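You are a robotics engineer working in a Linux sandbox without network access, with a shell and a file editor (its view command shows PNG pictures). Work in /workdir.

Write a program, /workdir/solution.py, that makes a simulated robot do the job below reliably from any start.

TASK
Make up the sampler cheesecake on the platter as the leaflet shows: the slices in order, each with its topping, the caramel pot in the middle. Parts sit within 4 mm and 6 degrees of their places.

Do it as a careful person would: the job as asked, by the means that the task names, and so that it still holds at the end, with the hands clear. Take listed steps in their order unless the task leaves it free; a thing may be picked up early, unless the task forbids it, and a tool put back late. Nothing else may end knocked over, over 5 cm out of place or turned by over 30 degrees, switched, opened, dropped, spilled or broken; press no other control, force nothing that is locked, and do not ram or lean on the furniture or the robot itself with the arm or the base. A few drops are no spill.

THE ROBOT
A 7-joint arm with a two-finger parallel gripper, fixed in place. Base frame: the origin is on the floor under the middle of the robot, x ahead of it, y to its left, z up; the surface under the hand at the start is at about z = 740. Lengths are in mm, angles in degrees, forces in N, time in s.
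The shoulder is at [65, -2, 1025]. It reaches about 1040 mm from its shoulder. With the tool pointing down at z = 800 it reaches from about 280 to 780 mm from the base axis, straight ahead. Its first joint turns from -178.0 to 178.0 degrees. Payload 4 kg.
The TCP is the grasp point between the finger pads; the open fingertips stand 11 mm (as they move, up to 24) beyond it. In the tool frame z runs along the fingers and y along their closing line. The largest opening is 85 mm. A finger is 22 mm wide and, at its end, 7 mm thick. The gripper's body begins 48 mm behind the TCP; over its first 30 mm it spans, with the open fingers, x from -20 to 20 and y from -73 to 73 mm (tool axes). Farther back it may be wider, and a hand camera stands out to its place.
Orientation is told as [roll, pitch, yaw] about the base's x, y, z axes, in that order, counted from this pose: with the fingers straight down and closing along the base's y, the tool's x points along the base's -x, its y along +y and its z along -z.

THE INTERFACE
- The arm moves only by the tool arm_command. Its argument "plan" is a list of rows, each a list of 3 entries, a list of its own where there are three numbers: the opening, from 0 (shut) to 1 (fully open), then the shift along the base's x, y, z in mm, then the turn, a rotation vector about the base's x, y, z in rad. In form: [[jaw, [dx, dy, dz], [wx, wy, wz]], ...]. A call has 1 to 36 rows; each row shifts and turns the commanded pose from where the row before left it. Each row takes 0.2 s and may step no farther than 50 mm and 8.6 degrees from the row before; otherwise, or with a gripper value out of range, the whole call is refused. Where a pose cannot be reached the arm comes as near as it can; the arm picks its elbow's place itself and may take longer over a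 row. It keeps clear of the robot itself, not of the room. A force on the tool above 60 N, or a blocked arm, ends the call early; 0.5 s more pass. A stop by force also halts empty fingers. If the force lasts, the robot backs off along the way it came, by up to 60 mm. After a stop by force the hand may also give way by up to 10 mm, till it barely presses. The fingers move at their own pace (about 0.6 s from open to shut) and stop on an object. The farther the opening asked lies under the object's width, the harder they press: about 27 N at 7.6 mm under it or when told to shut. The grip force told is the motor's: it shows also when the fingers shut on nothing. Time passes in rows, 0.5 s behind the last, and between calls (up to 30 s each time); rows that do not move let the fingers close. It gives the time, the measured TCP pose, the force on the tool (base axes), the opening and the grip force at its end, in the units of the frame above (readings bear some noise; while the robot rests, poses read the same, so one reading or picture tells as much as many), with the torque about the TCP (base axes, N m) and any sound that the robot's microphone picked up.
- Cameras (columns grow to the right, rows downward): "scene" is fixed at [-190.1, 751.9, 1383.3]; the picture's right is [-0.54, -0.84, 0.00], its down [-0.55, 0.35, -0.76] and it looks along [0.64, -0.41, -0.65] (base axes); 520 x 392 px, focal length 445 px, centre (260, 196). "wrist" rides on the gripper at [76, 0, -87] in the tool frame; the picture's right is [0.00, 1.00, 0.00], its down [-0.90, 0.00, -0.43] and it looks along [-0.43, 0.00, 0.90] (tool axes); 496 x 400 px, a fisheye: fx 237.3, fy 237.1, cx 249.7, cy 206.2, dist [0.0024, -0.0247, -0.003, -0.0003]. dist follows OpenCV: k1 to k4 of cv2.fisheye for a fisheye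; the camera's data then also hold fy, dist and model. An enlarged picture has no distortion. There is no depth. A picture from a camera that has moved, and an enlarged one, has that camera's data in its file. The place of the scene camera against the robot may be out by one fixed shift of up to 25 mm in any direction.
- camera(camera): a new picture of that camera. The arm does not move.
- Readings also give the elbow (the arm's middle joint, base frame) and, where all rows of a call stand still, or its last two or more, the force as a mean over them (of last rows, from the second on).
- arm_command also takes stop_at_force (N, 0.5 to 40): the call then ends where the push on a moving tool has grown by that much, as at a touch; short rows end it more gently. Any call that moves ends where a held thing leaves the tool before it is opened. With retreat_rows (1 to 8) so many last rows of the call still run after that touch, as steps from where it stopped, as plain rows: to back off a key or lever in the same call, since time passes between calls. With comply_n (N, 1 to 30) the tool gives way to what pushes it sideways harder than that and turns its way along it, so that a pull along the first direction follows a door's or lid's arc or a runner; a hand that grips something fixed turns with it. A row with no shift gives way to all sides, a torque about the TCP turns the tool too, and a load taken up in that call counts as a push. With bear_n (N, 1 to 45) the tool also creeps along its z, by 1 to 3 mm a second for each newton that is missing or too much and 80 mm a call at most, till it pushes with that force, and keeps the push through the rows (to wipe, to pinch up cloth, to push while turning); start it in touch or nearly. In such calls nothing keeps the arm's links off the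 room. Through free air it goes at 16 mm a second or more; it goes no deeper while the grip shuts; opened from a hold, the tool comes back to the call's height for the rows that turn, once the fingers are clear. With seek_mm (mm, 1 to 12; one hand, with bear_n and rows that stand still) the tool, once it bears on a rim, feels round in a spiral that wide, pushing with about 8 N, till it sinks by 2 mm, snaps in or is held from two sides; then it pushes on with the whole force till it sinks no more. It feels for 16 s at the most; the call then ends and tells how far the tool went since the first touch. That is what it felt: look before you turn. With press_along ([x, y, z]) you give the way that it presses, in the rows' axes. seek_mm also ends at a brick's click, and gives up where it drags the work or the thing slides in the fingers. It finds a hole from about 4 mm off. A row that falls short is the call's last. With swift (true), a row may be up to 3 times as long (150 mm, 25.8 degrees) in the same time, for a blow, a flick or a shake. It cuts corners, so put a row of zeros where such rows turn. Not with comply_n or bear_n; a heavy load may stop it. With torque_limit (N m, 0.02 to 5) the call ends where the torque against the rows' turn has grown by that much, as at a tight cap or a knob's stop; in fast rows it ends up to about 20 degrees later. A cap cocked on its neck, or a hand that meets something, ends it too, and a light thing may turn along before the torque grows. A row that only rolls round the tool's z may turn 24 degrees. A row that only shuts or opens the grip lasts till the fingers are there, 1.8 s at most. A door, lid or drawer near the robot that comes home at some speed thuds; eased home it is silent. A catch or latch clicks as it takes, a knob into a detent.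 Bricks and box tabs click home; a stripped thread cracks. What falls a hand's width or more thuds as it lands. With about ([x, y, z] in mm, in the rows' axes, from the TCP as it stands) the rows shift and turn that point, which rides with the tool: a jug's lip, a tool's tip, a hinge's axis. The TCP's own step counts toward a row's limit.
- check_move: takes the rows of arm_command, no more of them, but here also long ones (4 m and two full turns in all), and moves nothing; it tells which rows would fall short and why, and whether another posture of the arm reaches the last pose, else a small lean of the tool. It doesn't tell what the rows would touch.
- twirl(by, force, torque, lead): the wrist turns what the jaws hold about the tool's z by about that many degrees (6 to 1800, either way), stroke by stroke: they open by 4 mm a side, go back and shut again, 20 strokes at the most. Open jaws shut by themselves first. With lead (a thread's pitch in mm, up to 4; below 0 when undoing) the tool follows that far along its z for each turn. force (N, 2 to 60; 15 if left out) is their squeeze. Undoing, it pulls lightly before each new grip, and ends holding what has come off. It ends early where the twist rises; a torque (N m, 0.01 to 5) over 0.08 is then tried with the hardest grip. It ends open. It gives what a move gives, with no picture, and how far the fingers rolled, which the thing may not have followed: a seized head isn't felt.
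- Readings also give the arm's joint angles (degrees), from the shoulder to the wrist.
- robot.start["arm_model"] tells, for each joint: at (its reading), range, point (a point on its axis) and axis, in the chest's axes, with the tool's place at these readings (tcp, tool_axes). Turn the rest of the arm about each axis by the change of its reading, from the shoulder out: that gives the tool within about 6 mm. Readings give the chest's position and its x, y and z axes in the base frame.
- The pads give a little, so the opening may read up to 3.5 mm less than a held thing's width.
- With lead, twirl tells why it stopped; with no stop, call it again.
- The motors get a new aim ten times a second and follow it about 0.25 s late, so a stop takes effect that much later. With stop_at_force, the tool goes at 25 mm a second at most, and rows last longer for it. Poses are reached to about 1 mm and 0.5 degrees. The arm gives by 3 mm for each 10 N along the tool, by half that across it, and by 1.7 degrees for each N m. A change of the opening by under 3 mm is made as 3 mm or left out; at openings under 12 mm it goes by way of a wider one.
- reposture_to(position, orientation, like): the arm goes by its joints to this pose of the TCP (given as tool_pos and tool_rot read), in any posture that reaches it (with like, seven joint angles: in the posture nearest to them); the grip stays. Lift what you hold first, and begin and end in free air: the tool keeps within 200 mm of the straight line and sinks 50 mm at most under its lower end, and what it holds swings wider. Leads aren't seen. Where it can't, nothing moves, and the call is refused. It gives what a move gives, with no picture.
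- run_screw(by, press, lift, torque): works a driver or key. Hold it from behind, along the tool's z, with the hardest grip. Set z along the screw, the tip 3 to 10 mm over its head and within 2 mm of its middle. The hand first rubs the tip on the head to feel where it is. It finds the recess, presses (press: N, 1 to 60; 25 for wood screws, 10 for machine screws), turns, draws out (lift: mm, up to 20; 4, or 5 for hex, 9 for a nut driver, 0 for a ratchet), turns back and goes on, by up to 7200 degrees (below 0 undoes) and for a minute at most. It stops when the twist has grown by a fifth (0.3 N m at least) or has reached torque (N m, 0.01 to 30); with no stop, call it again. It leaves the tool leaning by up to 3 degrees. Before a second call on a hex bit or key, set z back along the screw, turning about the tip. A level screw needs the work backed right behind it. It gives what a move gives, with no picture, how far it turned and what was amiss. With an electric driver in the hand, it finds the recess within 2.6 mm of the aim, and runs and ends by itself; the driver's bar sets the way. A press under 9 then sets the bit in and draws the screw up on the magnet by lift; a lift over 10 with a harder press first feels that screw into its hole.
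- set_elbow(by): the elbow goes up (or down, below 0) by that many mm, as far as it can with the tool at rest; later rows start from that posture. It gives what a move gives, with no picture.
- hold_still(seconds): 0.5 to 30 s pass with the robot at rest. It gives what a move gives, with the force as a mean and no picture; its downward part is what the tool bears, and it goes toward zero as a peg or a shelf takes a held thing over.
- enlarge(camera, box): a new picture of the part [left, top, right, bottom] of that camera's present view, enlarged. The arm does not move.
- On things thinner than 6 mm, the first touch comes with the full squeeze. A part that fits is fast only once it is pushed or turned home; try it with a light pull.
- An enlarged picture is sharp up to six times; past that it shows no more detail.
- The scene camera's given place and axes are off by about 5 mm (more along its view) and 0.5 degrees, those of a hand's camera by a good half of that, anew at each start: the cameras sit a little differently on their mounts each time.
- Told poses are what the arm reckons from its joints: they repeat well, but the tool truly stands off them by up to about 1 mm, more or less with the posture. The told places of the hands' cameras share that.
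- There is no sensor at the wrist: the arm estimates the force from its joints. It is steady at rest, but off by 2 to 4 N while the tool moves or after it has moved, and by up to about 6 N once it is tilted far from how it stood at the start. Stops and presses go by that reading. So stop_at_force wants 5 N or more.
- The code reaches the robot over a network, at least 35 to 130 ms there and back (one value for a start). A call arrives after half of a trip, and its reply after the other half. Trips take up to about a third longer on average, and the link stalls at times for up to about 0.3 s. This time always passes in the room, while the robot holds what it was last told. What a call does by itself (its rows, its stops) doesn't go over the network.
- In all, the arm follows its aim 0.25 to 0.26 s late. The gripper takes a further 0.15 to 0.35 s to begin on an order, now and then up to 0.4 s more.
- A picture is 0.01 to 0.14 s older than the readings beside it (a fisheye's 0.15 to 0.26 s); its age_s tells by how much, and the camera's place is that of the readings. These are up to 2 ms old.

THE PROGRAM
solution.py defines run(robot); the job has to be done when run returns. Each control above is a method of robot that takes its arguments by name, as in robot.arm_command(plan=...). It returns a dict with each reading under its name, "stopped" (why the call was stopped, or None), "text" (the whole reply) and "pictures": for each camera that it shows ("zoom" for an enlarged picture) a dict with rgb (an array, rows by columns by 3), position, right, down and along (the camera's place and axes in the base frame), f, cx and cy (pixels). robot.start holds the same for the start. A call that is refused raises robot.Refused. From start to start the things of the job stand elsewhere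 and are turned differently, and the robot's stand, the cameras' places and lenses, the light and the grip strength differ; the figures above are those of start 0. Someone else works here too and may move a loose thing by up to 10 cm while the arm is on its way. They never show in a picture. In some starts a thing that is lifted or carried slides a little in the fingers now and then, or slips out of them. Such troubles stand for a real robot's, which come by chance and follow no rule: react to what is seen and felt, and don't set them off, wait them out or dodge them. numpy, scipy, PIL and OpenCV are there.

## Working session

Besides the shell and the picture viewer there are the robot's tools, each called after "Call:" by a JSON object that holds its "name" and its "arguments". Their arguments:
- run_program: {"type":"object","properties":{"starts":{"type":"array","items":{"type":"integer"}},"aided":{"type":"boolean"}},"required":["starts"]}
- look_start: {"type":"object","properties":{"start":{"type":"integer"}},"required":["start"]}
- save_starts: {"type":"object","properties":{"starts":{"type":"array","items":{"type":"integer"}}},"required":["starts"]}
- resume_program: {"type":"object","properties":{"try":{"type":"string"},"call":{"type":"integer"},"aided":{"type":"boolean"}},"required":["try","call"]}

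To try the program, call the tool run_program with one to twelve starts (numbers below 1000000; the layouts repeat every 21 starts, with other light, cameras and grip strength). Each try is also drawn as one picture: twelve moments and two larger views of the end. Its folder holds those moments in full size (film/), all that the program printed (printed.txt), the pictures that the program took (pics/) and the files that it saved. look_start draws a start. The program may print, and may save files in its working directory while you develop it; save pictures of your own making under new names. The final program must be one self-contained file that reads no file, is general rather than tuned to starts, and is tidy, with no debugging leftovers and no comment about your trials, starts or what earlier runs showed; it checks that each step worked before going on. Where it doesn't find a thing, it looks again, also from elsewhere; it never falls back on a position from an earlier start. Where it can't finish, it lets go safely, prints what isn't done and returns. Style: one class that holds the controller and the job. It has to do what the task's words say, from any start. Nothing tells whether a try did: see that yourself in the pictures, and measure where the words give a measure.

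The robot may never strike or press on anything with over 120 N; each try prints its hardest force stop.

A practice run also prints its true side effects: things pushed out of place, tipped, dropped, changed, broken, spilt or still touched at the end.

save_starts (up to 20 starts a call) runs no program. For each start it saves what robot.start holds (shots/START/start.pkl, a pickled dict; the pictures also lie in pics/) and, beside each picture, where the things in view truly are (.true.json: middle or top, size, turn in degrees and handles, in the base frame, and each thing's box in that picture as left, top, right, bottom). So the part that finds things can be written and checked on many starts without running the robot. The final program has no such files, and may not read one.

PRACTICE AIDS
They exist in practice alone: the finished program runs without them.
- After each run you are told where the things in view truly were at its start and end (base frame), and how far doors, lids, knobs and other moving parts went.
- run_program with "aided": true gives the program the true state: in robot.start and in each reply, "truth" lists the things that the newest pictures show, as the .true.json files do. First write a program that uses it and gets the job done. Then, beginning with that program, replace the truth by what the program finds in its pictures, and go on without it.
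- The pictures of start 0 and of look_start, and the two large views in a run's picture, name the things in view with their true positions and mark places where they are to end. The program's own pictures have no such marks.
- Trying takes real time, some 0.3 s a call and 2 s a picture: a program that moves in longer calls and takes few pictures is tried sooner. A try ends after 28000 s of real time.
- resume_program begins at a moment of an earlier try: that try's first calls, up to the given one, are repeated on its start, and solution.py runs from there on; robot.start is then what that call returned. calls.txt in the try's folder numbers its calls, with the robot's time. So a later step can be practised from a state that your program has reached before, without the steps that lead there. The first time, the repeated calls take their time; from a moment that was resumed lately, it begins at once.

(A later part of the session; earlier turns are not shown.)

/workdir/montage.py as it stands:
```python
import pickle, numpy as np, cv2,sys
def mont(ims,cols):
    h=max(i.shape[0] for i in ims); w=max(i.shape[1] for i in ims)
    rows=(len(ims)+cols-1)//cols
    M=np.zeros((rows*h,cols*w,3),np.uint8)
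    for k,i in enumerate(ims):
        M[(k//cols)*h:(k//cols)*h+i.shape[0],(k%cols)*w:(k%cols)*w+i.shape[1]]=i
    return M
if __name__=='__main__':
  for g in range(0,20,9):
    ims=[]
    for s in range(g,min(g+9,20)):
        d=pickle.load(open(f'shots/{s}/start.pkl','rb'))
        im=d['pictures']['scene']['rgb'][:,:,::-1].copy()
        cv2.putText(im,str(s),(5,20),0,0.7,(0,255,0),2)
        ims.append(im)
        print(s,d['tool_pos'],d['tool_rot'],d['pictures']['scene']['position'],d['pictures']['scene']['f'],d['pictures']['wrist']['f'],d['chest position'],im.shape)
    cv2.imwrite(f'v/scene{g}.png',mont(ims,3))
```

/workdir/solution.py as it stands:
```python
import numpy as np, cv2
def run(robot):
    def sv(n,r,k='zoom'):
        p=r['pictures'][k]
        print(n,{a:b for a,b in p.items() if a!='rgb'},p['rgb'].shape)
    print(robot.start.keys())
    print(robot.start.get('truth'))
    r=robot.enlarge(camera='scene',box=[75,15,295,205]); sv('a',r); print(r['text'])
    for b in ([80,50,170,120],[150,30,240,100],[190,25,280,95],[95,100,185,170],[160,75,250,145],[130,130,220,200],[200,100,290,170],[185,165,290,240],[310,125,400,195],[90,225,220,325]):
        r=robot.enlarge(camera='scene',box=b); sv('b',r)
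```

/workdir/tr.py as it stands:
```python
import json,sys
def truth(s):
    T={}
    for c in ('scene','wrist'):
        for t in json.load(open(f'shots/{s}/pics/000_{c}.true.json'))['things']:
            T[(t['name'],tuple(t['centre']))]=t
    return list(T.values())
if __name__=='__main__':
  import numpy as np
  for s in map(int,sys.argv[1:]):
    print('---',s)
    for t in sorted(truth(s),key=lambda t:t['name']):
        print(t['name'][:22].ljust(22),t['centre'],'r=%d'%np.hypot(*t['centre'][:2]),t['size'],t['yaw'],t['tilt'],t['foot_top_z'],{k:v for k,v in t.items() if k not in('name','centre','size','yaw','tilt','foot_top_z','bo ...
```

View /workdir/v/a.png

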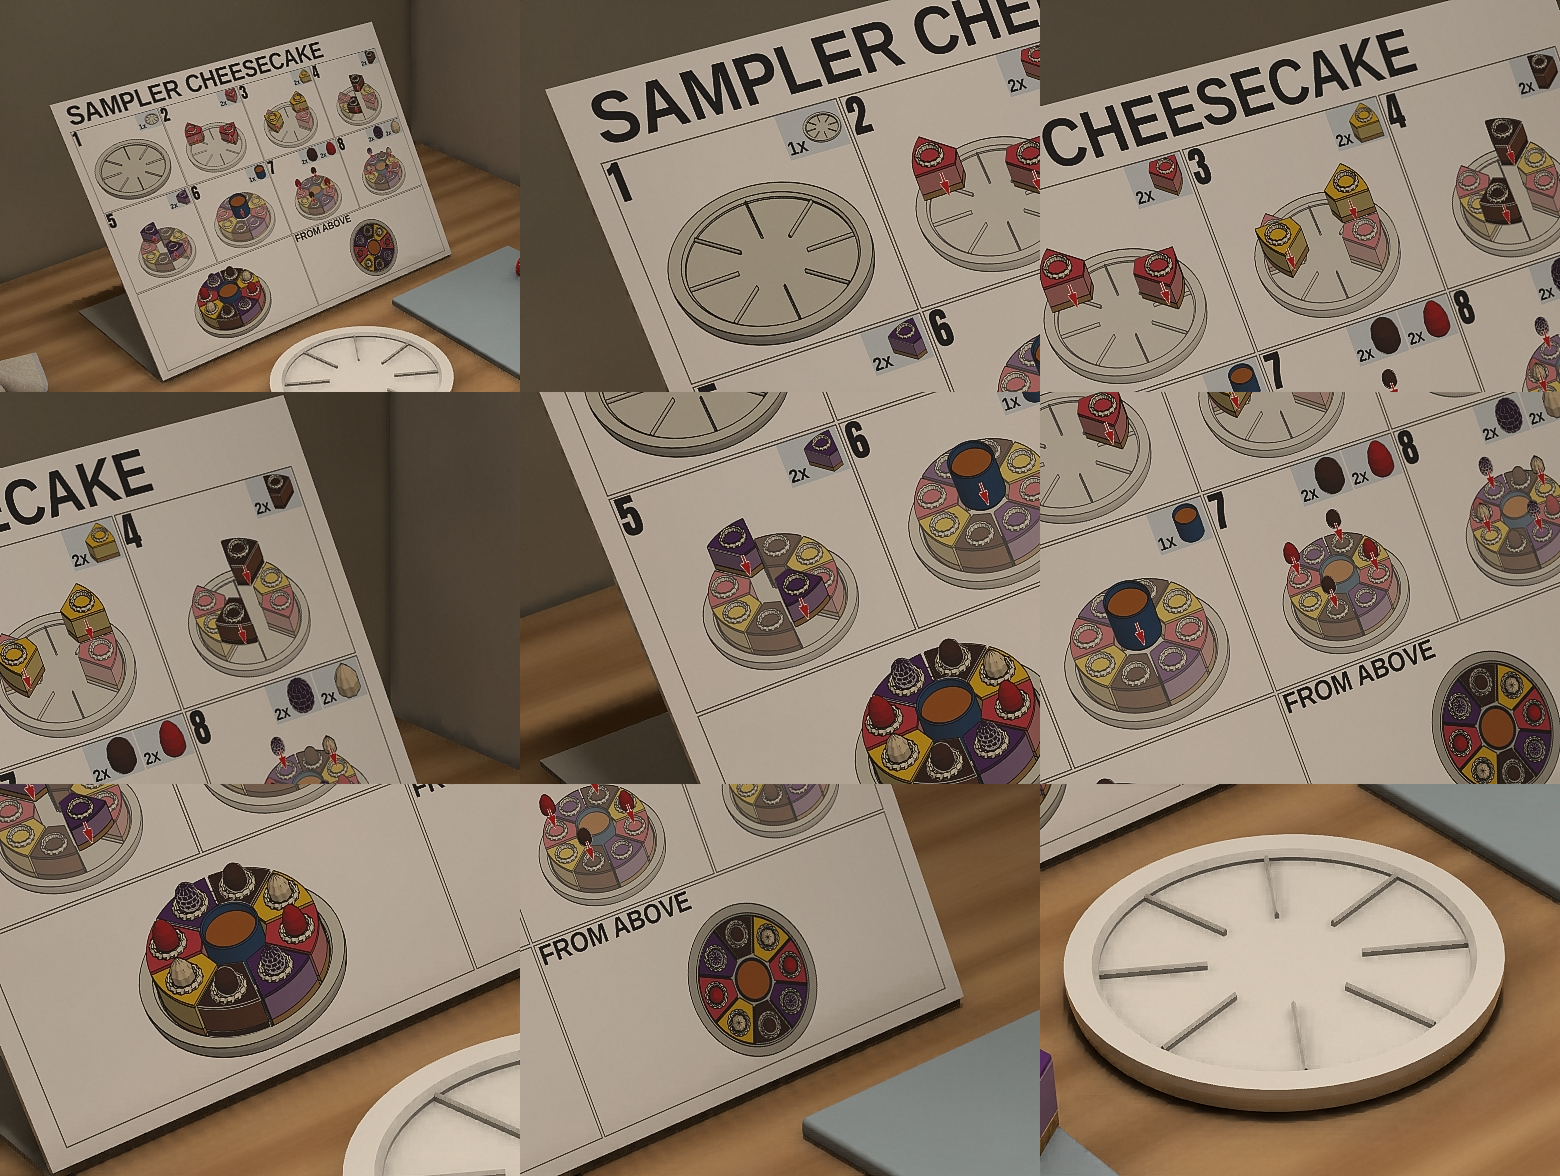

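View /workdir/runs/004_start5/film.png

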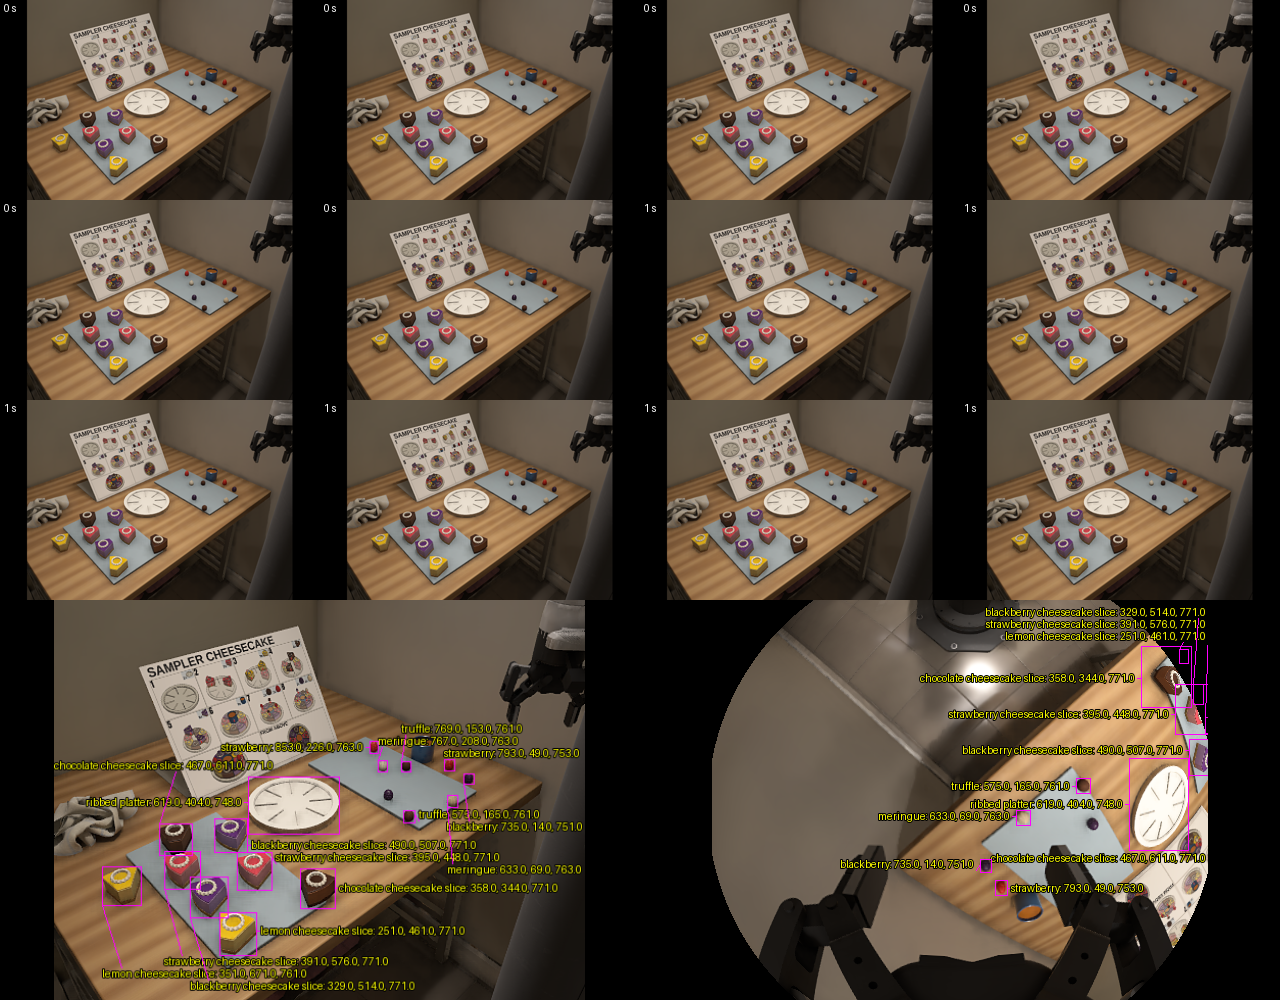

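```bash
cd /workdir; python3 - <<'E'
from tr import truth
import numpy as np,pickle
for s in list(range(21))+[21,22,26]:
    T=truth(s)
    pl=[t for t in T if 'platter' in t['name']][0]
    far=max(T,key=lambda t:np.hypot(*t['centre'][:2]))
    near=min(T,key=lambda t:np.hypot(*t['centre'][:2]))
    sl=[t for t in T if 'slice' in t['name'] and 'board' not in t['name']]
    md=min(np.hypot(a['centre'][0]-b['centre'][0],a['centre'][1]-b['centre'][1]) for a in sl for b in sl if a is not b)
    d=pickle.load(open(f'shots/{s}/start.pkl','rb'))
    print(s,len(T),'pl',pl['centre'],pl['yaw'],'far',far['name'][:12],int(np.hypot(*far['centre'][:2])),'farslice',int(max(np.hypot(*t['centre'][:2]) for t in sl)),'near',int(np.hypot(*near['centre'][:2])),'mind %d'%md,[(t['name'][:14],t['tilt']) for t in T if t['tilt']>0],[round(j) for j in d['joint angles']])
print({t['name'] for s in range(40) for t in truth(s)})
E
```

```text
0 16 pl [464.0, 384.0, 748.0] -41.0 far meringue 793 farslice 788 near 442 mind 89 [('chocolate chee', 17), ('truffle', 104)] [67, 20, 0, 92, 0, 68, 112]
1 16 pl [509.0, 364.0, 748.0] -50.0 far strawberry 811 farslice 762 near 449 mind 86 [('blackberry', 101)] [41, 16, -7, 94, 2, 70, 131]
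2 16 pl [532.0, 313.0, 748.0] 43.0 far strawberry 763 farslice 724 near 377 mind 84 [] [-29, 28, -69, 80, 26, 90, 142]
3 16 pl [570.0, -105.0, 748.0] -91.0 far blackberry c 737 farslice 737 near 389 mind 81 [('lemon cheeseca', 16), ('truffle', 162), ('blackberry', 101)] [-140, -43, -88, 88, -43, 93, -130]
4 16 pl [387.0, 303.0, 748.0] -37.0 far strawberry 749 farslice 709 near 431 mind 87 [] [-138, -42, -83, 89, -42, 95, -128]
5 16 pl [619.0, 404.0, 748.0] 34.0 far strawberry 882 farslice 769 near 496 mind 83 [] [26, 29, 46, 84, -21, 76, -158]
6 16 pl [566.0, 420.0, 748.0] 50.0 far truffle 847 farslice 778 near 480 mind 76 [('blackberry', 87)] [36, 26, -5, 70, 2, 84, 139]
7 16 pl [476.0, 335.0, 748.0] -139.0 far strawberry 821 farslice 802 near 429 mind 78 [('chocolate chee', 17), ('strawberry che', 26), ('truffle', 103)] [52, 22, -6, 92, 2, 66, 121]
8 16 pl [502.0, 428.0, 748.0] 55.0 far chocolate ch 756 farslice 756 near 445 mind 82 [] [74, 18, -1, 93, 0, 70, 105]
9 16 pl [464.0, 401.0, 748.0] -45.0 far chocolate ch 780 farslice 780 near 448 mind 79 [('blackberry', 101)] [-14, 19, -48, 99, 15, 68, 142]
10 16 pl [546.0, 307.0, 748.0] -45.0 far chocolate ch 787 farslice 787 near 434 mind 87 [('chocolate chee', 17), ('meringue', 90)] [26, 17, -17, 85, 5, 79, 137]
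11 16 pl [529.0, 412.0, 748.0] 136.0 far truffle 789 farslice 769 near 419 mind 80 [('chocolate chee', 18), ('truffle', 104), ('blackberry', 101)] [123, -41, 79, 92, 40, 96, 137]
12 16 pl [555.0, 408.0, 748.0] 140.0 far chocolate ch 804 farslice 804 near 458 mind 72 [('chocolate chee', 17), ('meringue', 90)] [2, 27, -36, 88, 17, 70, 140]
13 16 pl [501.0, 424.0, 748.0] -42.0 far chocolate ch 807 farslice 807 near 512 mind 83 [('meringue', 116)] [58, 14, 0, 85, 0, 82, 122]
14 16 pl [484.0, 395.0, 748.0] -47.0 far chocolate ch 845 farslice 845 near 503 mind 84 [('strawberry che', 16), ('blackberry', 87)] [18, 30, 41, 80, -20, 78, -157]
15 16 pl [484.0, 486.0, 748.0] -46.0 far chocolate ch 843 farslice 843 near 486 mind 81 [('lemon cheeseca', 12), ('chocolate chee', 17), ('truffle', 87)] [68, 17, -1, 81, 0, 82, 111]
16 16 pl [463.0, 322.0, 748.0] -45.0 far chocolate ch 723 farslice 723 near 386 mind 88 [('strawberry', 105), ('meringue', 90)] [71, 24, -5, 84, 2, 72, 103]
17 16 pl [518.0, 309.0, 748.0] 125.0 far meringue 803 farslice 747 near 447 mind 73 [('truffle', 104)] [-26, 36, -53, 82, 29, 76, 151]
18 16 pl [500.0, 303.0, 748.0] -51.0 far truffle 837 farslice 728 near 408 mind 81 [('chocolate chee', 18), ('truffle', 88)] [15, 29, -26, 77, 12, 77, 140]
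19 16 pl [542.0, 308.0, 748.0] -44.0 far blackberry 824 farslice 760 near 428 mind 83 [('lemon cheeseca', 16), ('chocolate chee', 18), ('blackberry', 87)] [76, 19, 0, 84, 0, 77, 104]
20 16 pl [499.0, 286.0, 748.0] -45.0 far strawberry 790 farslice 719 near 402 mind 86 [('blackberry', 101)] [19, 31, 42, 81, -21, 76, -156]
21 16 pl [464.0, 384.0, 748.0] -41.0 far meringue 793 farslice 788 near 442 mind 89 [('chocolate chee', 17), ('truffle', 104)] [57, 18, 0, 92, 0, 70, 124]
22 16 pl [509.0, 364.0, 748.0] -50.0 far blackberry 809 farslice 762 near 449 mind 86 [('blackberry', 101), ('blackberry', 101)] [71, 18, 0, 86, 0, 76, 108]
26 16 pl [619.0, 404.0, 748.0] 34.0 far strawberry 882 farslice 769 near 496 mind 83 [] [4, 15, -37, 86, 9, 81, 139]
{'lemon cheesecake slice', 'meringue', 'slice board', 'blackberry cheesecake slice', 'ribbed platter', 'blackberry', 'strawberry cheesecake slice', 'truffle', 'caramel pot', 'strawberry', 'chocolate cheesecake slice'}
```

View /workdir/v/b.png

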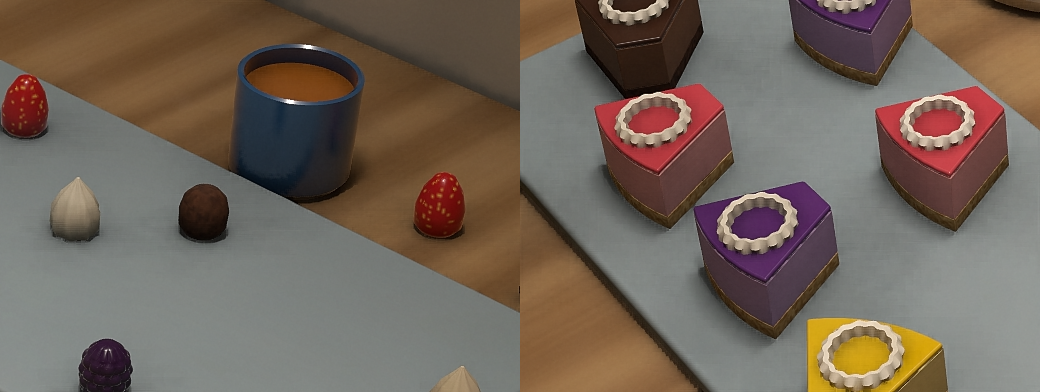

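```bash
cd /workdir; cat > probe_base.py <<'E'
import numpy as np, cv2, time, pickle
from scipy.spatial.transform import Rotation as Rot
R0=np.diag([-1.,1,-1])
def Rz(d): return Rot.from_euler('z',d,degrees=True).as_matrix()
def Ry(d): return Rot.from_euler('y',d,degrees=True).as_matrix()
def Rx(d): return Rot.from_euler('x',d,degrees=True).as_matrix()
class P:
    def __init__(s,robot):
        s.robot=robot; s.r=robot.start; s.jaw=1.0; s.log=[]
    @property
    def p(s): return np.array(s.r['tool_pos'],float)
    @property
    def R(s): return Rot.from_euler('xyz',s.r['tool_rot'],degrees=True).as_matrix()@R0
    def go(s,p,R=None,jaw=None,step=40,ang=8,**k):
        R=s.R if R is None else R
        if jaw is not None: s.jaw=jaw
        d=np.array(p,float)-s.p; w=Rot.from_matrix(R@s.R.T).as_rotvec()
        n=int(max(1,np.ceil(np.linalg.norm(d)/step),np.ceil(np.degrees(np.linalg.norm(w))/ang)))
        t=time.time()
        rows=[[s.jaw,list(d/n),list(w/n)]]*n
        for i in range(0,n,36):
            s.r=s.robot.arm_command(plan=rows[i:i+36],**k)
        print('go',np.round(p,1),'err',np.round(s.p-p,1),'%.2f'%np.degrees(Rot.from_matrix(R@s.R.T).magnitude()),'q',s.r['joint angles'],'F',s.r['contact_force'],'w',s.r['width'],s.r['grip_force'],s.r['stopped'],'t',s.r['time'],list(s.r.get('pictures',{})),'%.1fs'%(time.time()-t))
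    def pic(s,box=None,tag=''):
        t=time.time()
        r=s.robot.camera(camera='wrist') if box is None else s.robot.enlarge(camera='wrist',box=[int(b) for b in box])
        p=r['pictures']['wrist' if box is None else 'zoom']
        print('pic',tag,box,{a:b for a,b in p.items() if a!='rgb'},p['rgb'].shape,'%.1fs'%(time.time()-t))
        s.log.append(dict(tag=tag,box=box,pic=dict(p),p=s.p,R=s.R,truth=r.get('truth'),w=s.r['width']))
        return p
    def save(s): pickle.dump(s.log,open('log.pkl','wb'))
E
cat probe_base.py > solution.py; cat >> solution.py <<'E'
def run(robot):
    s=P(robot)
    pl=np.array([464,384,748.])
    for yaw in (-20,-110,-200):
        R=Rz(yaw)@R0
        s.go(np.array([*pl[:2],900])+Rz(yaw)@[-40,0,0],R)
        print(s.r['text'])
        s.pic(); s.pic([150,110,350,290])
    s.pic([210,160,290,240]); s.pic([100,60,400,340]); s.pic([10,10,486,390]); s.pic([300,60,400,140])
    s.go(s.p+[0,0,.5]); s.go(s.p+[0,0,.5]); s.go(s.p+[1,0,0])
    s.go(s.p+[0,0,50],Rz(-116)@R0)
    c=np.array([302,449,771.])
    R=Rz(-116+90)@R0
    s.go(c+[0,0,100],R); s.pic(); s.pic([190,150,310,260])
    s.go(c+[0,0,60],R,jaw=.8); s.pic(); s.pic([170,150,330,290])
    s.save()
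E
```

```text
(no output)
```

Call:
{"name": "run_program", "arguments": {"starts": [0], "aided": true}}

```text
start 0: the program ran to its end; ended at 18 s after 23 calls; force stops 0; side effects: none; picture: runs/005_start0/film.png
truly, at the start (base frame, mm): ribbed platter middle [464.0, 384.0, 748.0], turned -41.0 degrees; strawberry cheesecake slice middle [302.0, 449.0, 771.0], turned -116.0 degrees; lemon cheesecake slice middle [112.0, 502.0, 771.0], turned -170.0 degrees; chocolate cheesecake slice middle [324.0, 719.0, 771.0], turned 163.0 degrees; blackberry cheesecake slice middle [169.0, 613.0, 761.0], turned 102.0 degrees; strawberry cheesecake slice middle [285.0, 611.0, 771.0], turned 135.0 degrees; lemon cheesecake slice middle [413.0, 607.0, 771.0], turned 135.0 degrees; chocolate cheesecake slice middle [157.0, 414.0, 767.0], turned 125.0 degrees; blackberry cheesecake slice middle [214.0, 536.0, 771.0], turned -77.0 degrees; meringue middle [735.0, 299.0, 763.0], turned -55.0 degrees; truffle middle [428.0, 238.0, 750.0], turned -153.0 degrees; strawberry middle [716.0, 125.0, 753.0], turned -39.0 degrees; truffle middle [598.0, 303.0, 761.0], turned -102.0 degrees; blackberry middle [649.0, 338.0, 761.0], turned 79.0 degrees; caramel pot middle [704.0, 242.0, 775.0], turned 55.0 degrees; slice board middle [286.0, 548.0, 745.0], turned -45.0 degrees
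truly, at the end (base frame, mm): ribbed platter middle [464.0, 384.0, 748.0], turned -41.0 degrees; strawberry cheesecake slice middle [302.0, 449.0, 771.0], turned -116.0 degrees; lemon cheesecake slice middle [112.0, 502.0, 771.0], turned -170.0 degrees; chocolate cheesecake slice middle [324.0, 719.0, 771.0], turned 163.0 degrees; blackberry cheesecake slice middle [169.0, 613.0, 761.0], turned 102.0 degrees; strawberry cheesecake slice middle [285.0, 611.0, 771.0], turned 135.0 degrees; lemon cheesecake slice middle [413.0, 607.0, 771.0], turned 135.0 degrees; chocolate cheesecake slice middle [157.0, 414.0, 767.0], turned 125.0 degrees; blackberry cheesecake slice middle [214.0, 536.0, 771.0], turned -77.0 degrees; strawberry middle [666.0, 72.0, 753.0], turned -161.0 degrees; meringue middle [735.0, 299.0, 763.0], turned -55.0 degrees; truffle middle [428.0, 238.0, 750.0], turned -153.0 degrees; blackberry middle [540.0, 156.0, 761.0], turned 118.0 degrees; meringue middle [611.0, 45.0, 753.0], turned -42.0 degrees; blackberry middle [649.0, 338.0, 761.0], turned 79.0 degrees; slice board middle [286.0, 548.0, 745.0], turned -45.0 degrees
,  0.4301]), 'along': array([-0.4029,  0.1507, -0.9027]), 'f': 115.6, 'cx': 247.8, 'cy': 247.8, 'age_s': 0.237} (496, 496, 3) 0.5s
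pic  [300, 60, 400, 140] {'position': array([572.4, 344.3, 988.1]), 'right': array([-0.3401, -0.9404, -0.0051]), 'down': array([-0.8497,  0.3049,  0.4301]), 'along': array([-0.4029,  0.1506, -0.9028]), 'f': 731.4, 'cx': -162.0, 'cy': 674.6, 'age_s': 0.24} (496, 496, 3) 0.4s
go [501.4 370.  900.8] err [ 0.1  0.2 -0.3] 0.20 q [63.2, 49.1, 48.7, 71.6, -36.4, 74.5, -35.3] F [1.2, 0.5, 0.5] w 85.0 0.0 None t 9.2 [] 0.4s
go [501.5 370.2 901. ] err [ 0.   0.  -0.5] 0.00 q [63.2, 49.1, 48.7, 71.6, -36.4, 74.5, -35.3] F [1.1, 0.4, 0.6] w 85.0 0.1 None t 10.0 [] 0.4s
go [502.5 370.2 900.5] err [0.4 0.2 1.1] 0.00 q [63.0, 49.1, 48.7, 71.1, -36.3, 74.8, -35.3] F [0.7, -0.6, -0.1] w 85.0 0.0 None t 10.8 [] 0.5s
go [502.9 370.4 951.6] err [-0.6 -0.5 -1.3] 0.17 q [54.8, 42.3, 30.9, 66.0, -20.8, 76.7, 37.9] F [1.6, -1.0, -1.5] w 85.0 0.2 None t 13.5 [] 1.3s
go [302. 449. 871.] err [0.3 0.3 0.7] 0.24 q [66.4, 36.9, 7.7, 88.3, -5.4, 55.1, 96.8] F [1.5, 0.4, -0.3] w 85.0 0.2 None t 16.5 [] 1.3s
pic  None {'position': array([232.9, 483.5, 959.2]), 'right': array([0.4381, 0.8989, 0.0025]), 'down': array([ 0.8092, -0.3957,  0.4343]), 'along': array([ 0.3915, -0.1882, -0.9007]), 'f': 237.3, 'cx': 249.7, 'cy': 206.2, 'fy': 237.1, 'dist': array([ 0.0024, -0.0247, -0.003 , -0.0003]), 'model': 'fisheye', 'age_s': 0.243} (400, 496, 3) 0.8s
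pic  [190, 150, 310, 260] {'position': array([233.1, 483.6, 959.2]), 'right': array([0.4384, 0.8988, 0.0025]), 'down': array([ 0.8092, -0.3959,  0.4342]), 'along': array([ 0.3913, -0.1883, -0.9008]), 'f': 941.1, 'cx': 246.8, 'cy': 252.9, 'age_s': 0.247} (496, 496, 3) 0.5s
go [302. 449. 831.] err [ 0.2  0.6 -0.7] 0.44 q [65.4, 40.5, 6.4, 90.2, -5.8, 49.9, 97.2] F [0.3, -0.7, 1.0] w 68.2 0.0 None t 17.6 [] 0.5s
pic  None {'position': array([233.4, 483.7, 918.4]), 'right': array([ 0.4387,  0.8986, -0.0053]), 'down': array([ 0.8134, -0.3945,  0.4275]), 'along': array([ 0.3822, -0.1918, -0.9039]), 'f': 237.3, 'cx': 249.7, 'cy': 206.2, 'fy': 237.1, 'dist': array([ 0.0024, -0.0247, -0.003 , -0.0003]), 'model': 'fisheye', 'age_s': 0.219} (400, 496, 3) 0.6s
pic  [170, 150, 330, 290] {'position': array([233.3, 483.6, 918.4]), 'right': array([ 0.4387,  0.8986, -0.0051]), 'down': array([ 0.8134, -0.3945,  0.4275]), 'along': array([ 0.3822, -0.1916, -0.904 ]), 'f': 675.7, 'cx': 246.8, 'cy': 202.7, 'age_s': 0.232} (496, 496, 3) 0.5s
```

```bash
cd /workdir; cut -c1-420 runs/005_start0/printed.txt | sed 's/array//g' | head -64 | grep -v -E '^(chest|ft_|elbow|grip_f|contact_f|width|joint)' ; ls runs/005_start0; python3 -c "
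from montage import *
import glob
f=sorted(glob.glob('runs/005_start0/pics/*.png'))
print(f)
cv2.imwrite('v/a.png',mont([cv2.imread(x) for x in f[2:4]+f[7:]],4))
"
```

```text
go [426.4 397.7 900. ] err [ 0.5  0.2 -0.3] 0.22 q [50.5, 38.6, 6.0, 78.8, -4.4, 63.0, 116.2] F [-0.2, 0.6, -0.3] w 85.0 0.0 None t 1.8 [] 0.8s
time: 1.8
tool_pos: [426.9, 397.9, 899.7]
tool_rot: [-0.1, 0.2, -20.0]
pic  None {'position': ([355.1, 424.2, 987.6]), 'right': ([ 0.3419,  0.9398, -0.002 ]), 'down': ([ 0.849 , -0.308 ,  0.4293]), 'along': ([ 0.4028, -0.1485, -0.9032]), 'f': 237.3, 'cx': 249.7, 'cy': 206.2, 'fy': 237.1, 'dist': ([ 0.0024, -0.0247, -0.003 , -0.0003]), 'model': 'fisheye', 'age_s': 0.245} (400, 496, 3) 0.7s
pic  [150, 110, 350, 290] {'position': ([355. , 424.1, 987.2]), 'right': ([ 0.3419,  0.9398, -0.0022]), 'down': ([ 0.8489, -0.3079,  0.4296]), 'along': ([ 0.403 , -0.1487, -0.903 ]), 'f': 518.3, 'cx': 247.0, 'cy': 265.0, 'age_s': 0.214} (496, 496, 3) 0.5s
go [477.7 421.6 900. ] err [-1.4  0.3  0. ] 0.44 q [59.0, 47.0, 28.5, 66.1, -21.1, 71.9, 38.3] F [0.2, 0.1, 0.7] w 85.0 0.1 None t 5.0 [] 1.4s
time: 5.0
tool_pos: [476.3, 421.9, 900.0]
tool_rot: [0.3, -0.3, -109.9]
pic  None {'position': ([501.1, 495.1, 987.1]), 'right': ([ 0.9404, -0.3399,  0.0069]), 'down': ([-0.3089, -0.8459,  0.4348]), 'along': ([-0.142 , -0.4111, -0.9005]), 'f': 237.3, 'cx': 249.7, 'cy': 206.2, 'fy': 237.1, 'dist': ([ 0.0024, -0.0247, -0.003 , -0.0003]), 'model': 'fisheye', 'age_s': 0.241} (400, 496, 3) 0.9s
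pic  [150, 110, 350, 290] {'position': ([501.3, 494.9, 987.1]), 'right': ([ 0.9403, -0.3403,  0.0065]), 'down': ([-0.3091, -0.8458,  0.435 ]), 'along': ([-0.1426, -0.411 , -0.9004]), 'f': 518.3, 'cx': 247.0, 'cy': 265.0, 'age_s': 0.244} (496, 496, 3) 0.5s
go [501.6 370.3 900. ] err [-0.2 -0.3  0.3] 0.33 q [63.2, 49.1, 48.8, 71.6, -36.4, 74.5, -35.4] F [1.2, 0.4, 0.6] w 85.0 0.0 None t 8.1 [] 1.3s
time: 8.1
tool_pos: [501.4, 370.0, 900.3]
tool_rot: [-0.3, -0.1, 159.9]
pic  None {'position': ([572.3, 344. , 987.8]), 'right': ([-0.3419, -0.9397, -0.0053]), 'down': ([-0.849 ,  0.3064,  0.4305]), 'along': ([-0.4029,  0.1517, -0.9026]), 'f': 237.3, 'cx': 249.7, 'cy': 206.2, 'fy': 237.1, 'dist': ([ 0.0024, -0.0247, -0.003 , -0.0003]), 'model': 'fisheye', 'age_s': 0.247} (400, 496, 3) 0.7s
pic  [150, 110, 350, 290] {'position': ([572.3, 344.1, 987.9]), 'right': ([-0.3413, -0.94  , -0.0052]), 'down': ([-0.8492,  0.3059,  0.4303]), 'along': ([-0.4029,  0.1513, -0.9027]), 'f': 518.3, 'cx': 247.0, 'cy': 265.0, 'age_s': 0.217} (496, 496, 3) 0.6s
pic  [210, 160, 290, 240] {'position': ([572.3, 344.1, 988. ]), 'right': ([-0.3409, -0.9401, -0.0052]), 'down': ([-0.8494,  0.3056,  0.4303]), 'along': ([-0.4029,  0.1511, -0.9027]), 'f': 1437.4, 'cx': 245.8, 'cy': 286.7, 'age_s': 0.243} (496, 496, 3) 0.5s
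pic  [100, 60, 400, 340] {'position': ([572.3, 344.2, 988. ]), 'right': ([-0.3405, -0.9402, -0.0052]), 'down': ([-0.8495,  0.3053,  0.4302]), 'along': ([-0.4029,  0.1509, -0.9027]), 'f': 276.5, 'cx': 247.1, 'cy': 262.2, 'age_s': 0.223} (496, 496, 3) 0.6s
pic  [10, 10, 486, 390] {'position': ([572.4, 344.2, 988. ]), 'right': ([-0.3403, -0.9403, -0.0051]), 'down': ([-0.8497,  0.305 ,  0.4301]), 'along': ([-0.4029,  0.1507, -0.9027]), 'f': 115.6, 'cx': 247.8, 'cy': 247.8, 'age_s': 0.237} (496, 496, 3) 0.5s
pic  [300, 60, 400, 140] {'position': ([572.4, 344.3, 988.1]), 'right': ([-0.3401, -0.9404, -0.0051]), 'down': ([-0.8497,  0.3049,  0.4301]), 'along': ([-0.4029,  0.1506, -0.9028]), 'f': 731.4, 'cx': -162.0, 'cy': 674.6, 'age_s': 0.24} (496, 496, 3) 0.4s
go [501.4 370.  900.8] err [ 0.1  0.2 -0.3] 0.20 q [63.2, 49.1, 48.7, 71.6, -36.4, 74.5, -35.3] F [1.2, 0.5, 0.5] w 85.0 0.0 None t 9.2 [] 0.4s
go [501.5 370.2 901. ] err [ 0.   0.  -0.5] 0.00 q [63.2, 49.1, 48.7, 71.6, -36.4, 74.5, -35.3] F [1.1, 0.4, 0.6] w 85.0 0.1 None t 10.0 [] 0.4s
go [502.5 370.2 900.5] err [0.4 0.2 1.1] 0.00 q [63.0, 49.1, 48.7, 71.1, -36.3, 74.8, -35.3] F [0.7, -0.6, -0.1] w 85.0 0.0 None t 10.8 [] 0.5s
go [502.9 370.4 951.6] err [-0.6 -0.5 -1.3] 0.17 q [54.8, 42.3, 30.9, 66.0, -20.8, 76.7, 37.9] F [1.6, -1.0, -1.5] w 85.0 0.2 None t 13.5 [] 1.3s
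go [302. 449. 871.] err [0.3 0.3 0.7] 0.24 q [66.4, 36.9, 7.7, 88.3, -5.4, 55.1, 96.8] F [1.5, 0.4, -0.3] w 85.0 0.2 None t 16.5 [] 1.3s
pic  None {'position': ([232.9, 483.5, 959.2]), 'right': ([0.4381, 0.8989, 0.0025]), 'down': ([ 0.8092, -0.3957,  0.4343]), 'along': ([ 0.3915, -0.1882, -0.9007]), 'f': 237.3, 'cx': 249.7, 'cy': 206.2, 'fy': 237.1, 'dist': ([ 0.0024, -0.0247, -0.003 , -0.0003]), 'model': 'fisheye', 'age_s': 0.243} (400, 496, 3) 0.8s
pic  [190, 150, 310, 260] {'position': ([233.1, 483.6, 959.2]), 'right': ([0.4384, 0.8988, 0.0025]), 'down': ([ 0.8092, -0.3959,  0.4342]), 'along': ([ 0.3913, -0.1883, -0.9008]), 'f': 941.1, 'cx': 246.8, 'cy': 252.9, 'age_s': 0.247} (496, 496, 3) 0.5s
go [302. 449. 831.] err [ 0.2  0.6 -0.7] 0.44 q [65.4, 40.5, 6.4, 90.2, -5.8, 49.9, 97.2] F [0.3, -0.7, 1.0] w 68.2 0.0 None t 17.6 [] 0.5s
pic  None {'position': ([233.4, 483.7, 918.4]), 'right': ([ 0.4387,  0.8986, -0.0053]), 'down': ([ 0.8134, -0.3945,  0.4275]), 'along': ([ 0.3822, -0.1918, -0.9039]), 'f': 237.3, 'cx': 249.7, 'cy': 206.2, 'fy': 237.1, 'dist': ([ 0.0024, -0.0247, -0.003 , -0.0003]), 'model': 'fisheye', 'age_s': 0.219} (400, 496, 3) 0.6s
pic  [170, 150, 330, 290] {'position': ([233.3, 483.6, 918.4]), 'right': ([ 0.4387,  0.8986, -0.0051]), 'down': ([ 0.8134, -0.3945,  0.4275]), 'along': ([ 0.3822, -0.1916, -0.904 ]), 'f': 675.7, 'cx': 246.8, 'cy': 202.7, 'age_s': 0.232} (496, 496, 3) 0.5s
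calls.txt
film
film.png
log.pkl
pics
printed.txt
solution.py
['runs/005_start0/pics/000_scene.png', 'runs/005_start0/pics/000_wrist.png', 'runs/005_start0/pics/002_wrist.png', 'runs/005_start0/pics/003_zoom.png', 'runs/005_start0/pics/005_wrist.png', 'runs/005_start0/pics/007_zoom.png', 'runs/005_start0/pics/009_wrist.png', 'runs/005_start0/pics/010_zoom.png', 'runs/005_start0/pics/011_zoom.png', 'runs/005_start0/pics/012_zoom.png', 'runs/005_start0/pics/013_zoom.png', 'runs/005_start0/pics/014_zoom.png', 'runs/005_start0/pics/022_wrist.png', 'runs/005_start0/pics/023_zoom.png', 'runs/005_start0/pics/025_wrist.png', 'runs/005_start0/pics/026_zoom.png']
```

View /workdir/v/a.png

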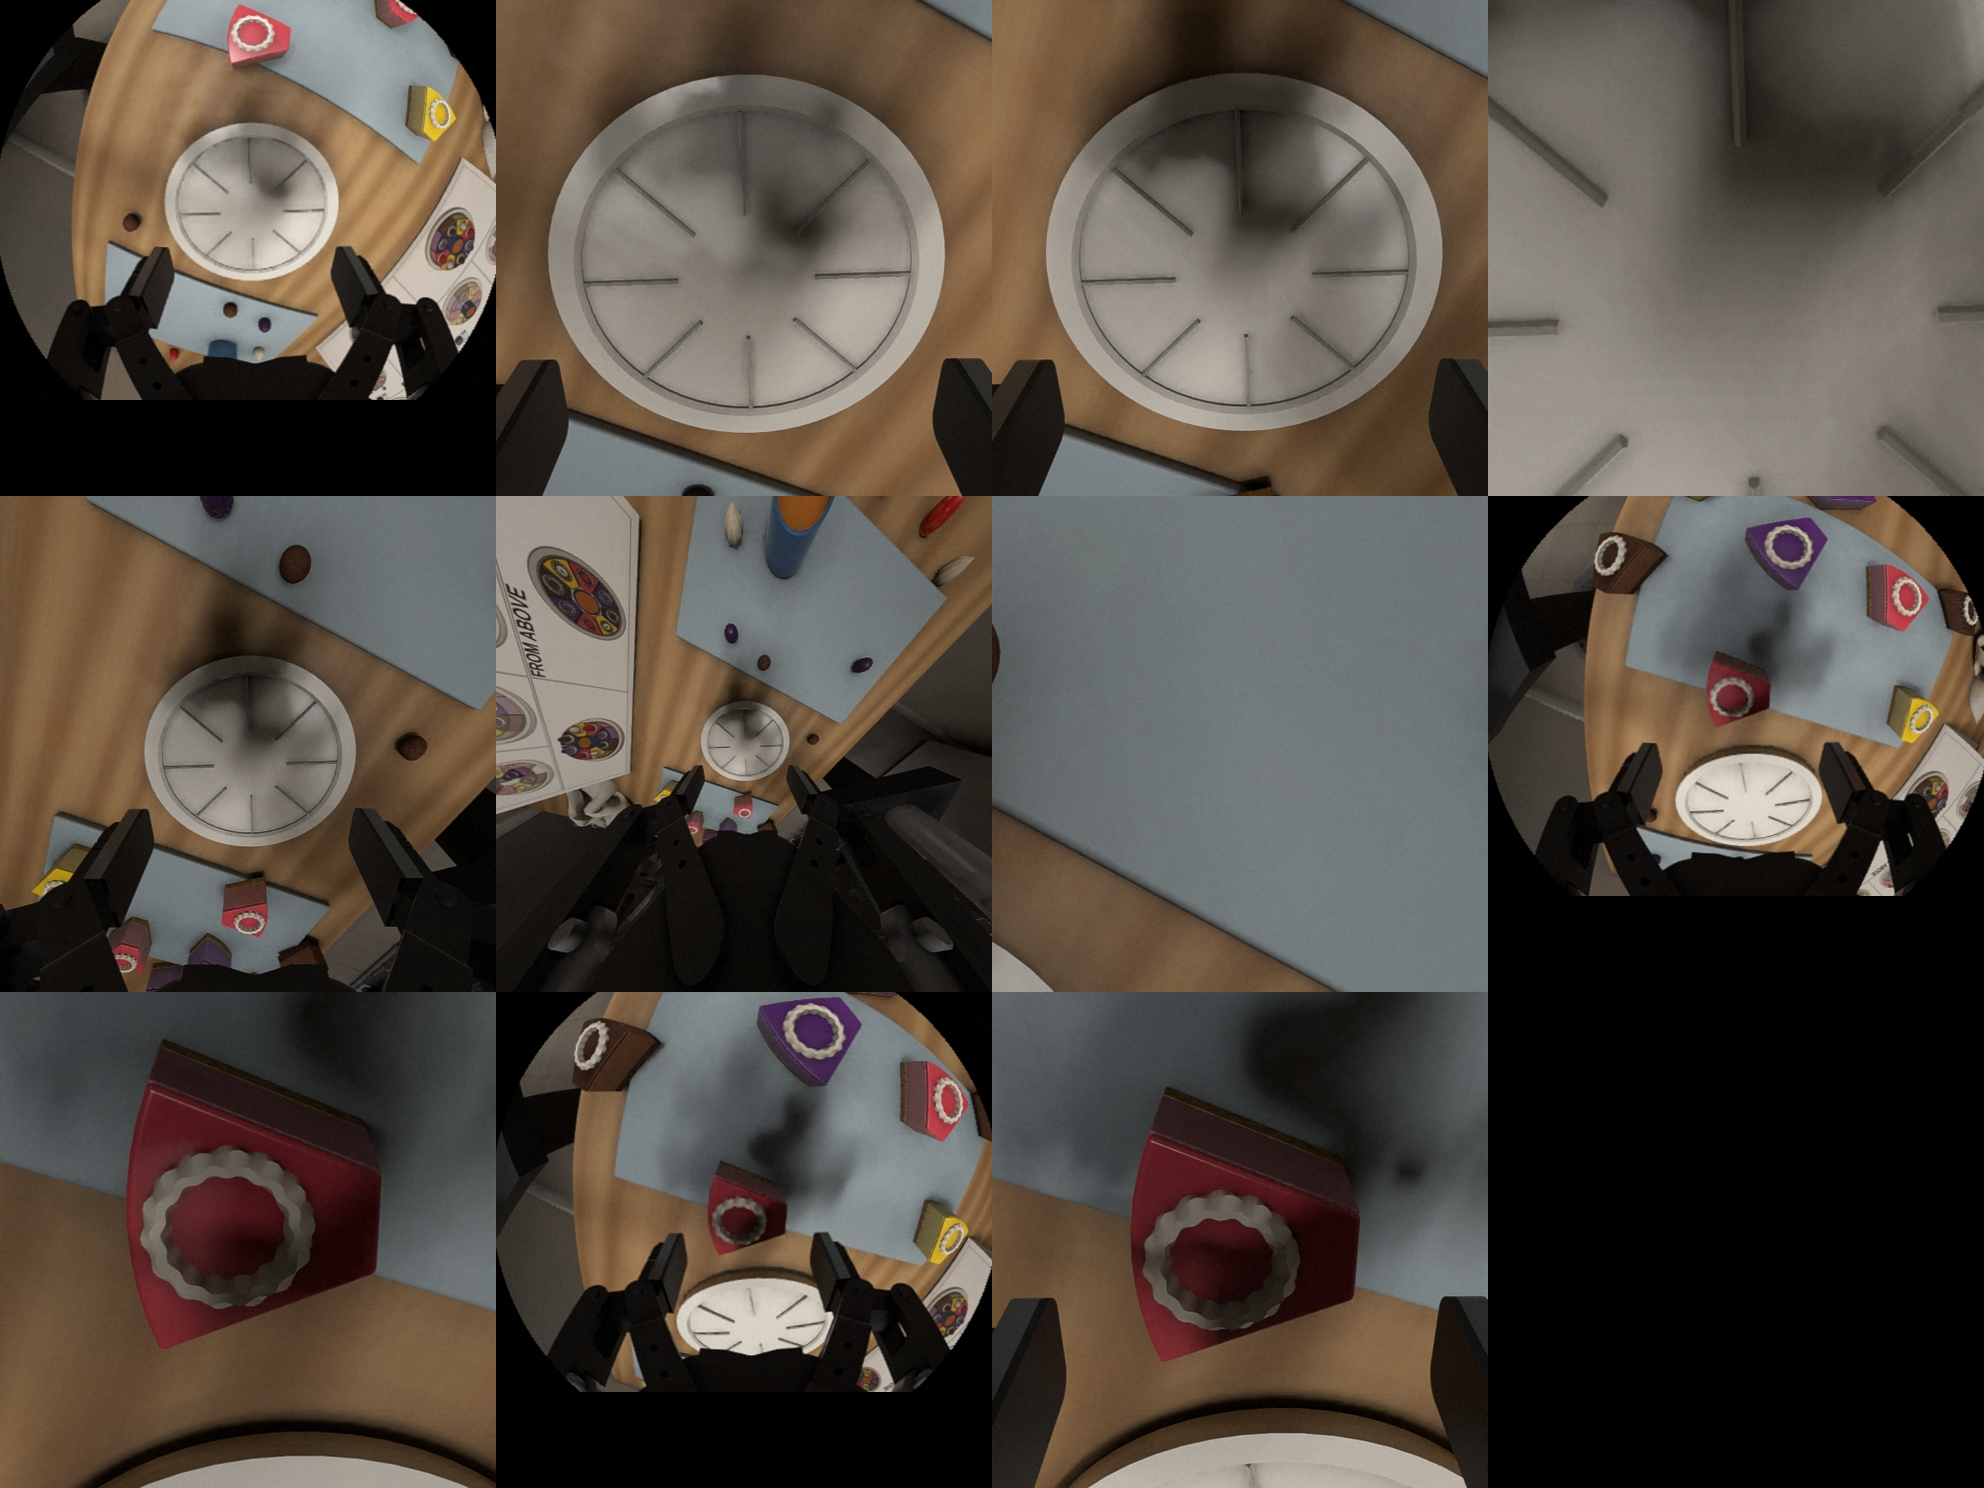

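```bash
cd /workdir; python3 - <<'E'
s=open('probe_base.py').read()
s=s.replace("s.log=[]","s.log=[]; s.cp=s.p; s.cR=s.R")
s=s.replace("""        R=s.R if R is None else R""","""        R=s.cR if R is None else R""")
s=s.replace("d=np.array(p,float)-s.p; w=Rot.from_matrix(R@s.R.T).as_rotvec()","d=np.array(p,float)-s.cp; w=Rot.from_matrix(R@s.cR.T).as_rotvec(); s.cp=np.array(p,float); s.cR=R")
s=s.replace("        print('go'","        if s.r['stopped']: s.cp=s.p; s.cR=s.R\n        print('go'")
s=s.replace("list(s.r.get('pictures',{})),'%.1fs'%(time.time()-t))","s.r.get('sound',''))")
s=s.replace("        print('pic',tag,box,{a:b for a,b in p.items() if a!='rgb'},p['rgb'].shape,'%.1fs'%(time.time()-t))\n","")
s+='''    def wait(s,t=.5):
        s.r=s.robot.hold_still(seconds=t)
    def zoom(s,X,rad,tag=''):
        c=np.array([76,0,-87.]); al=np.array([-.4322,0,.9018]); dn=np.array([-.9018,0,-.4322]); rt=np.array([0,1.,0])
        v=s.R.T@(np.array(X)-s.p)-c; v=np.array([v@rt,v@dn,v@al]); d=np.linalg.norm(v)
        th=np.arccos(v[2]/d); u=v[:2]/np.linalg.norm(v[:2])*th*237.3+[249.7,206.2]; h=max(40,237.3*rad/d)
        return s.pic([u[0]-h,u[1]-h,u[0]+h,u[1]+h],tag)
    def look(s,X,yaw,lean,dist,rad,tag='',off=0):
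        R=Rz(yaw)@Ry(-lean)@R0
        a=np.radians(25.6+off)
        p=np.array(X)-R@(np.array([76,0,-87.])+dist*np.array([-np.sin(a),0,np.cos(a)]))
        s.go(p,R); s.wait(1); return s.zoom(X,rad,tag)
'''
open('probe_base.py','w').write(s)
E
cat probe_base.py > solution.py; cat >> solution.py <<'E'
def run(robot):
    s=P(robot)
    pl=np.array([464,384,748.])
    for yaw,lean,dist in ((-20,0,260),(-60,20,260),(-110,0,220),(-150,-20,260),(-200,0,240),(-200,20,240),(-250,-10,300),(-290,0,240),(-200,-25,240)):
        s.look(pl,yaw,lean,dist,105,'platter')
        if lean==20: s.zoom(pl+Rz(yaw)@[80,0,0],25,'rim'); s.zoom(pl+Rz(yaw)@[-85,0,0],25,'rim')
    c=np.array([302,449,771.])
    for yaw,lean,dist in ((-206,-25,200),(-206,25,200),(-116,20,200),(-70,30,200),(-26,-25,200),(-26,0,200)):
        s.look(c,yaw,lean,dist,45,'slice')
    R=Rz(-116+90)@R0
    s.go(c+[0,0,60],R,jaw=.8)
    s.go(c+[0,0,8],R,step=15)
    s.zoom(c,50,'pre')
    for w in (60,56,52,49,46,43,40):
        s.go(s.cp,jaw=w/85); s.wait(.5); print('   ',w,s.r['width'],s.r['grip_force'])
    s.go(s.cp,jaw=0); s.wait(2); print('   ',s.r['width'],s.r['grip_force']); print(s.r['text'])
    s.go(s.cp+[0,0,40]); s.wait(1); s.zoom(s.p,50,'held'); s.pic()
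    s.go(s.cp+[0,0,-40],step=10); s.go(s.cp,jaw=.8); s.go(s.cp+[0,0,80])
    s.look(c,-116,20,200,45,'after')
    s.save()
E
```

```text
(no output)
```

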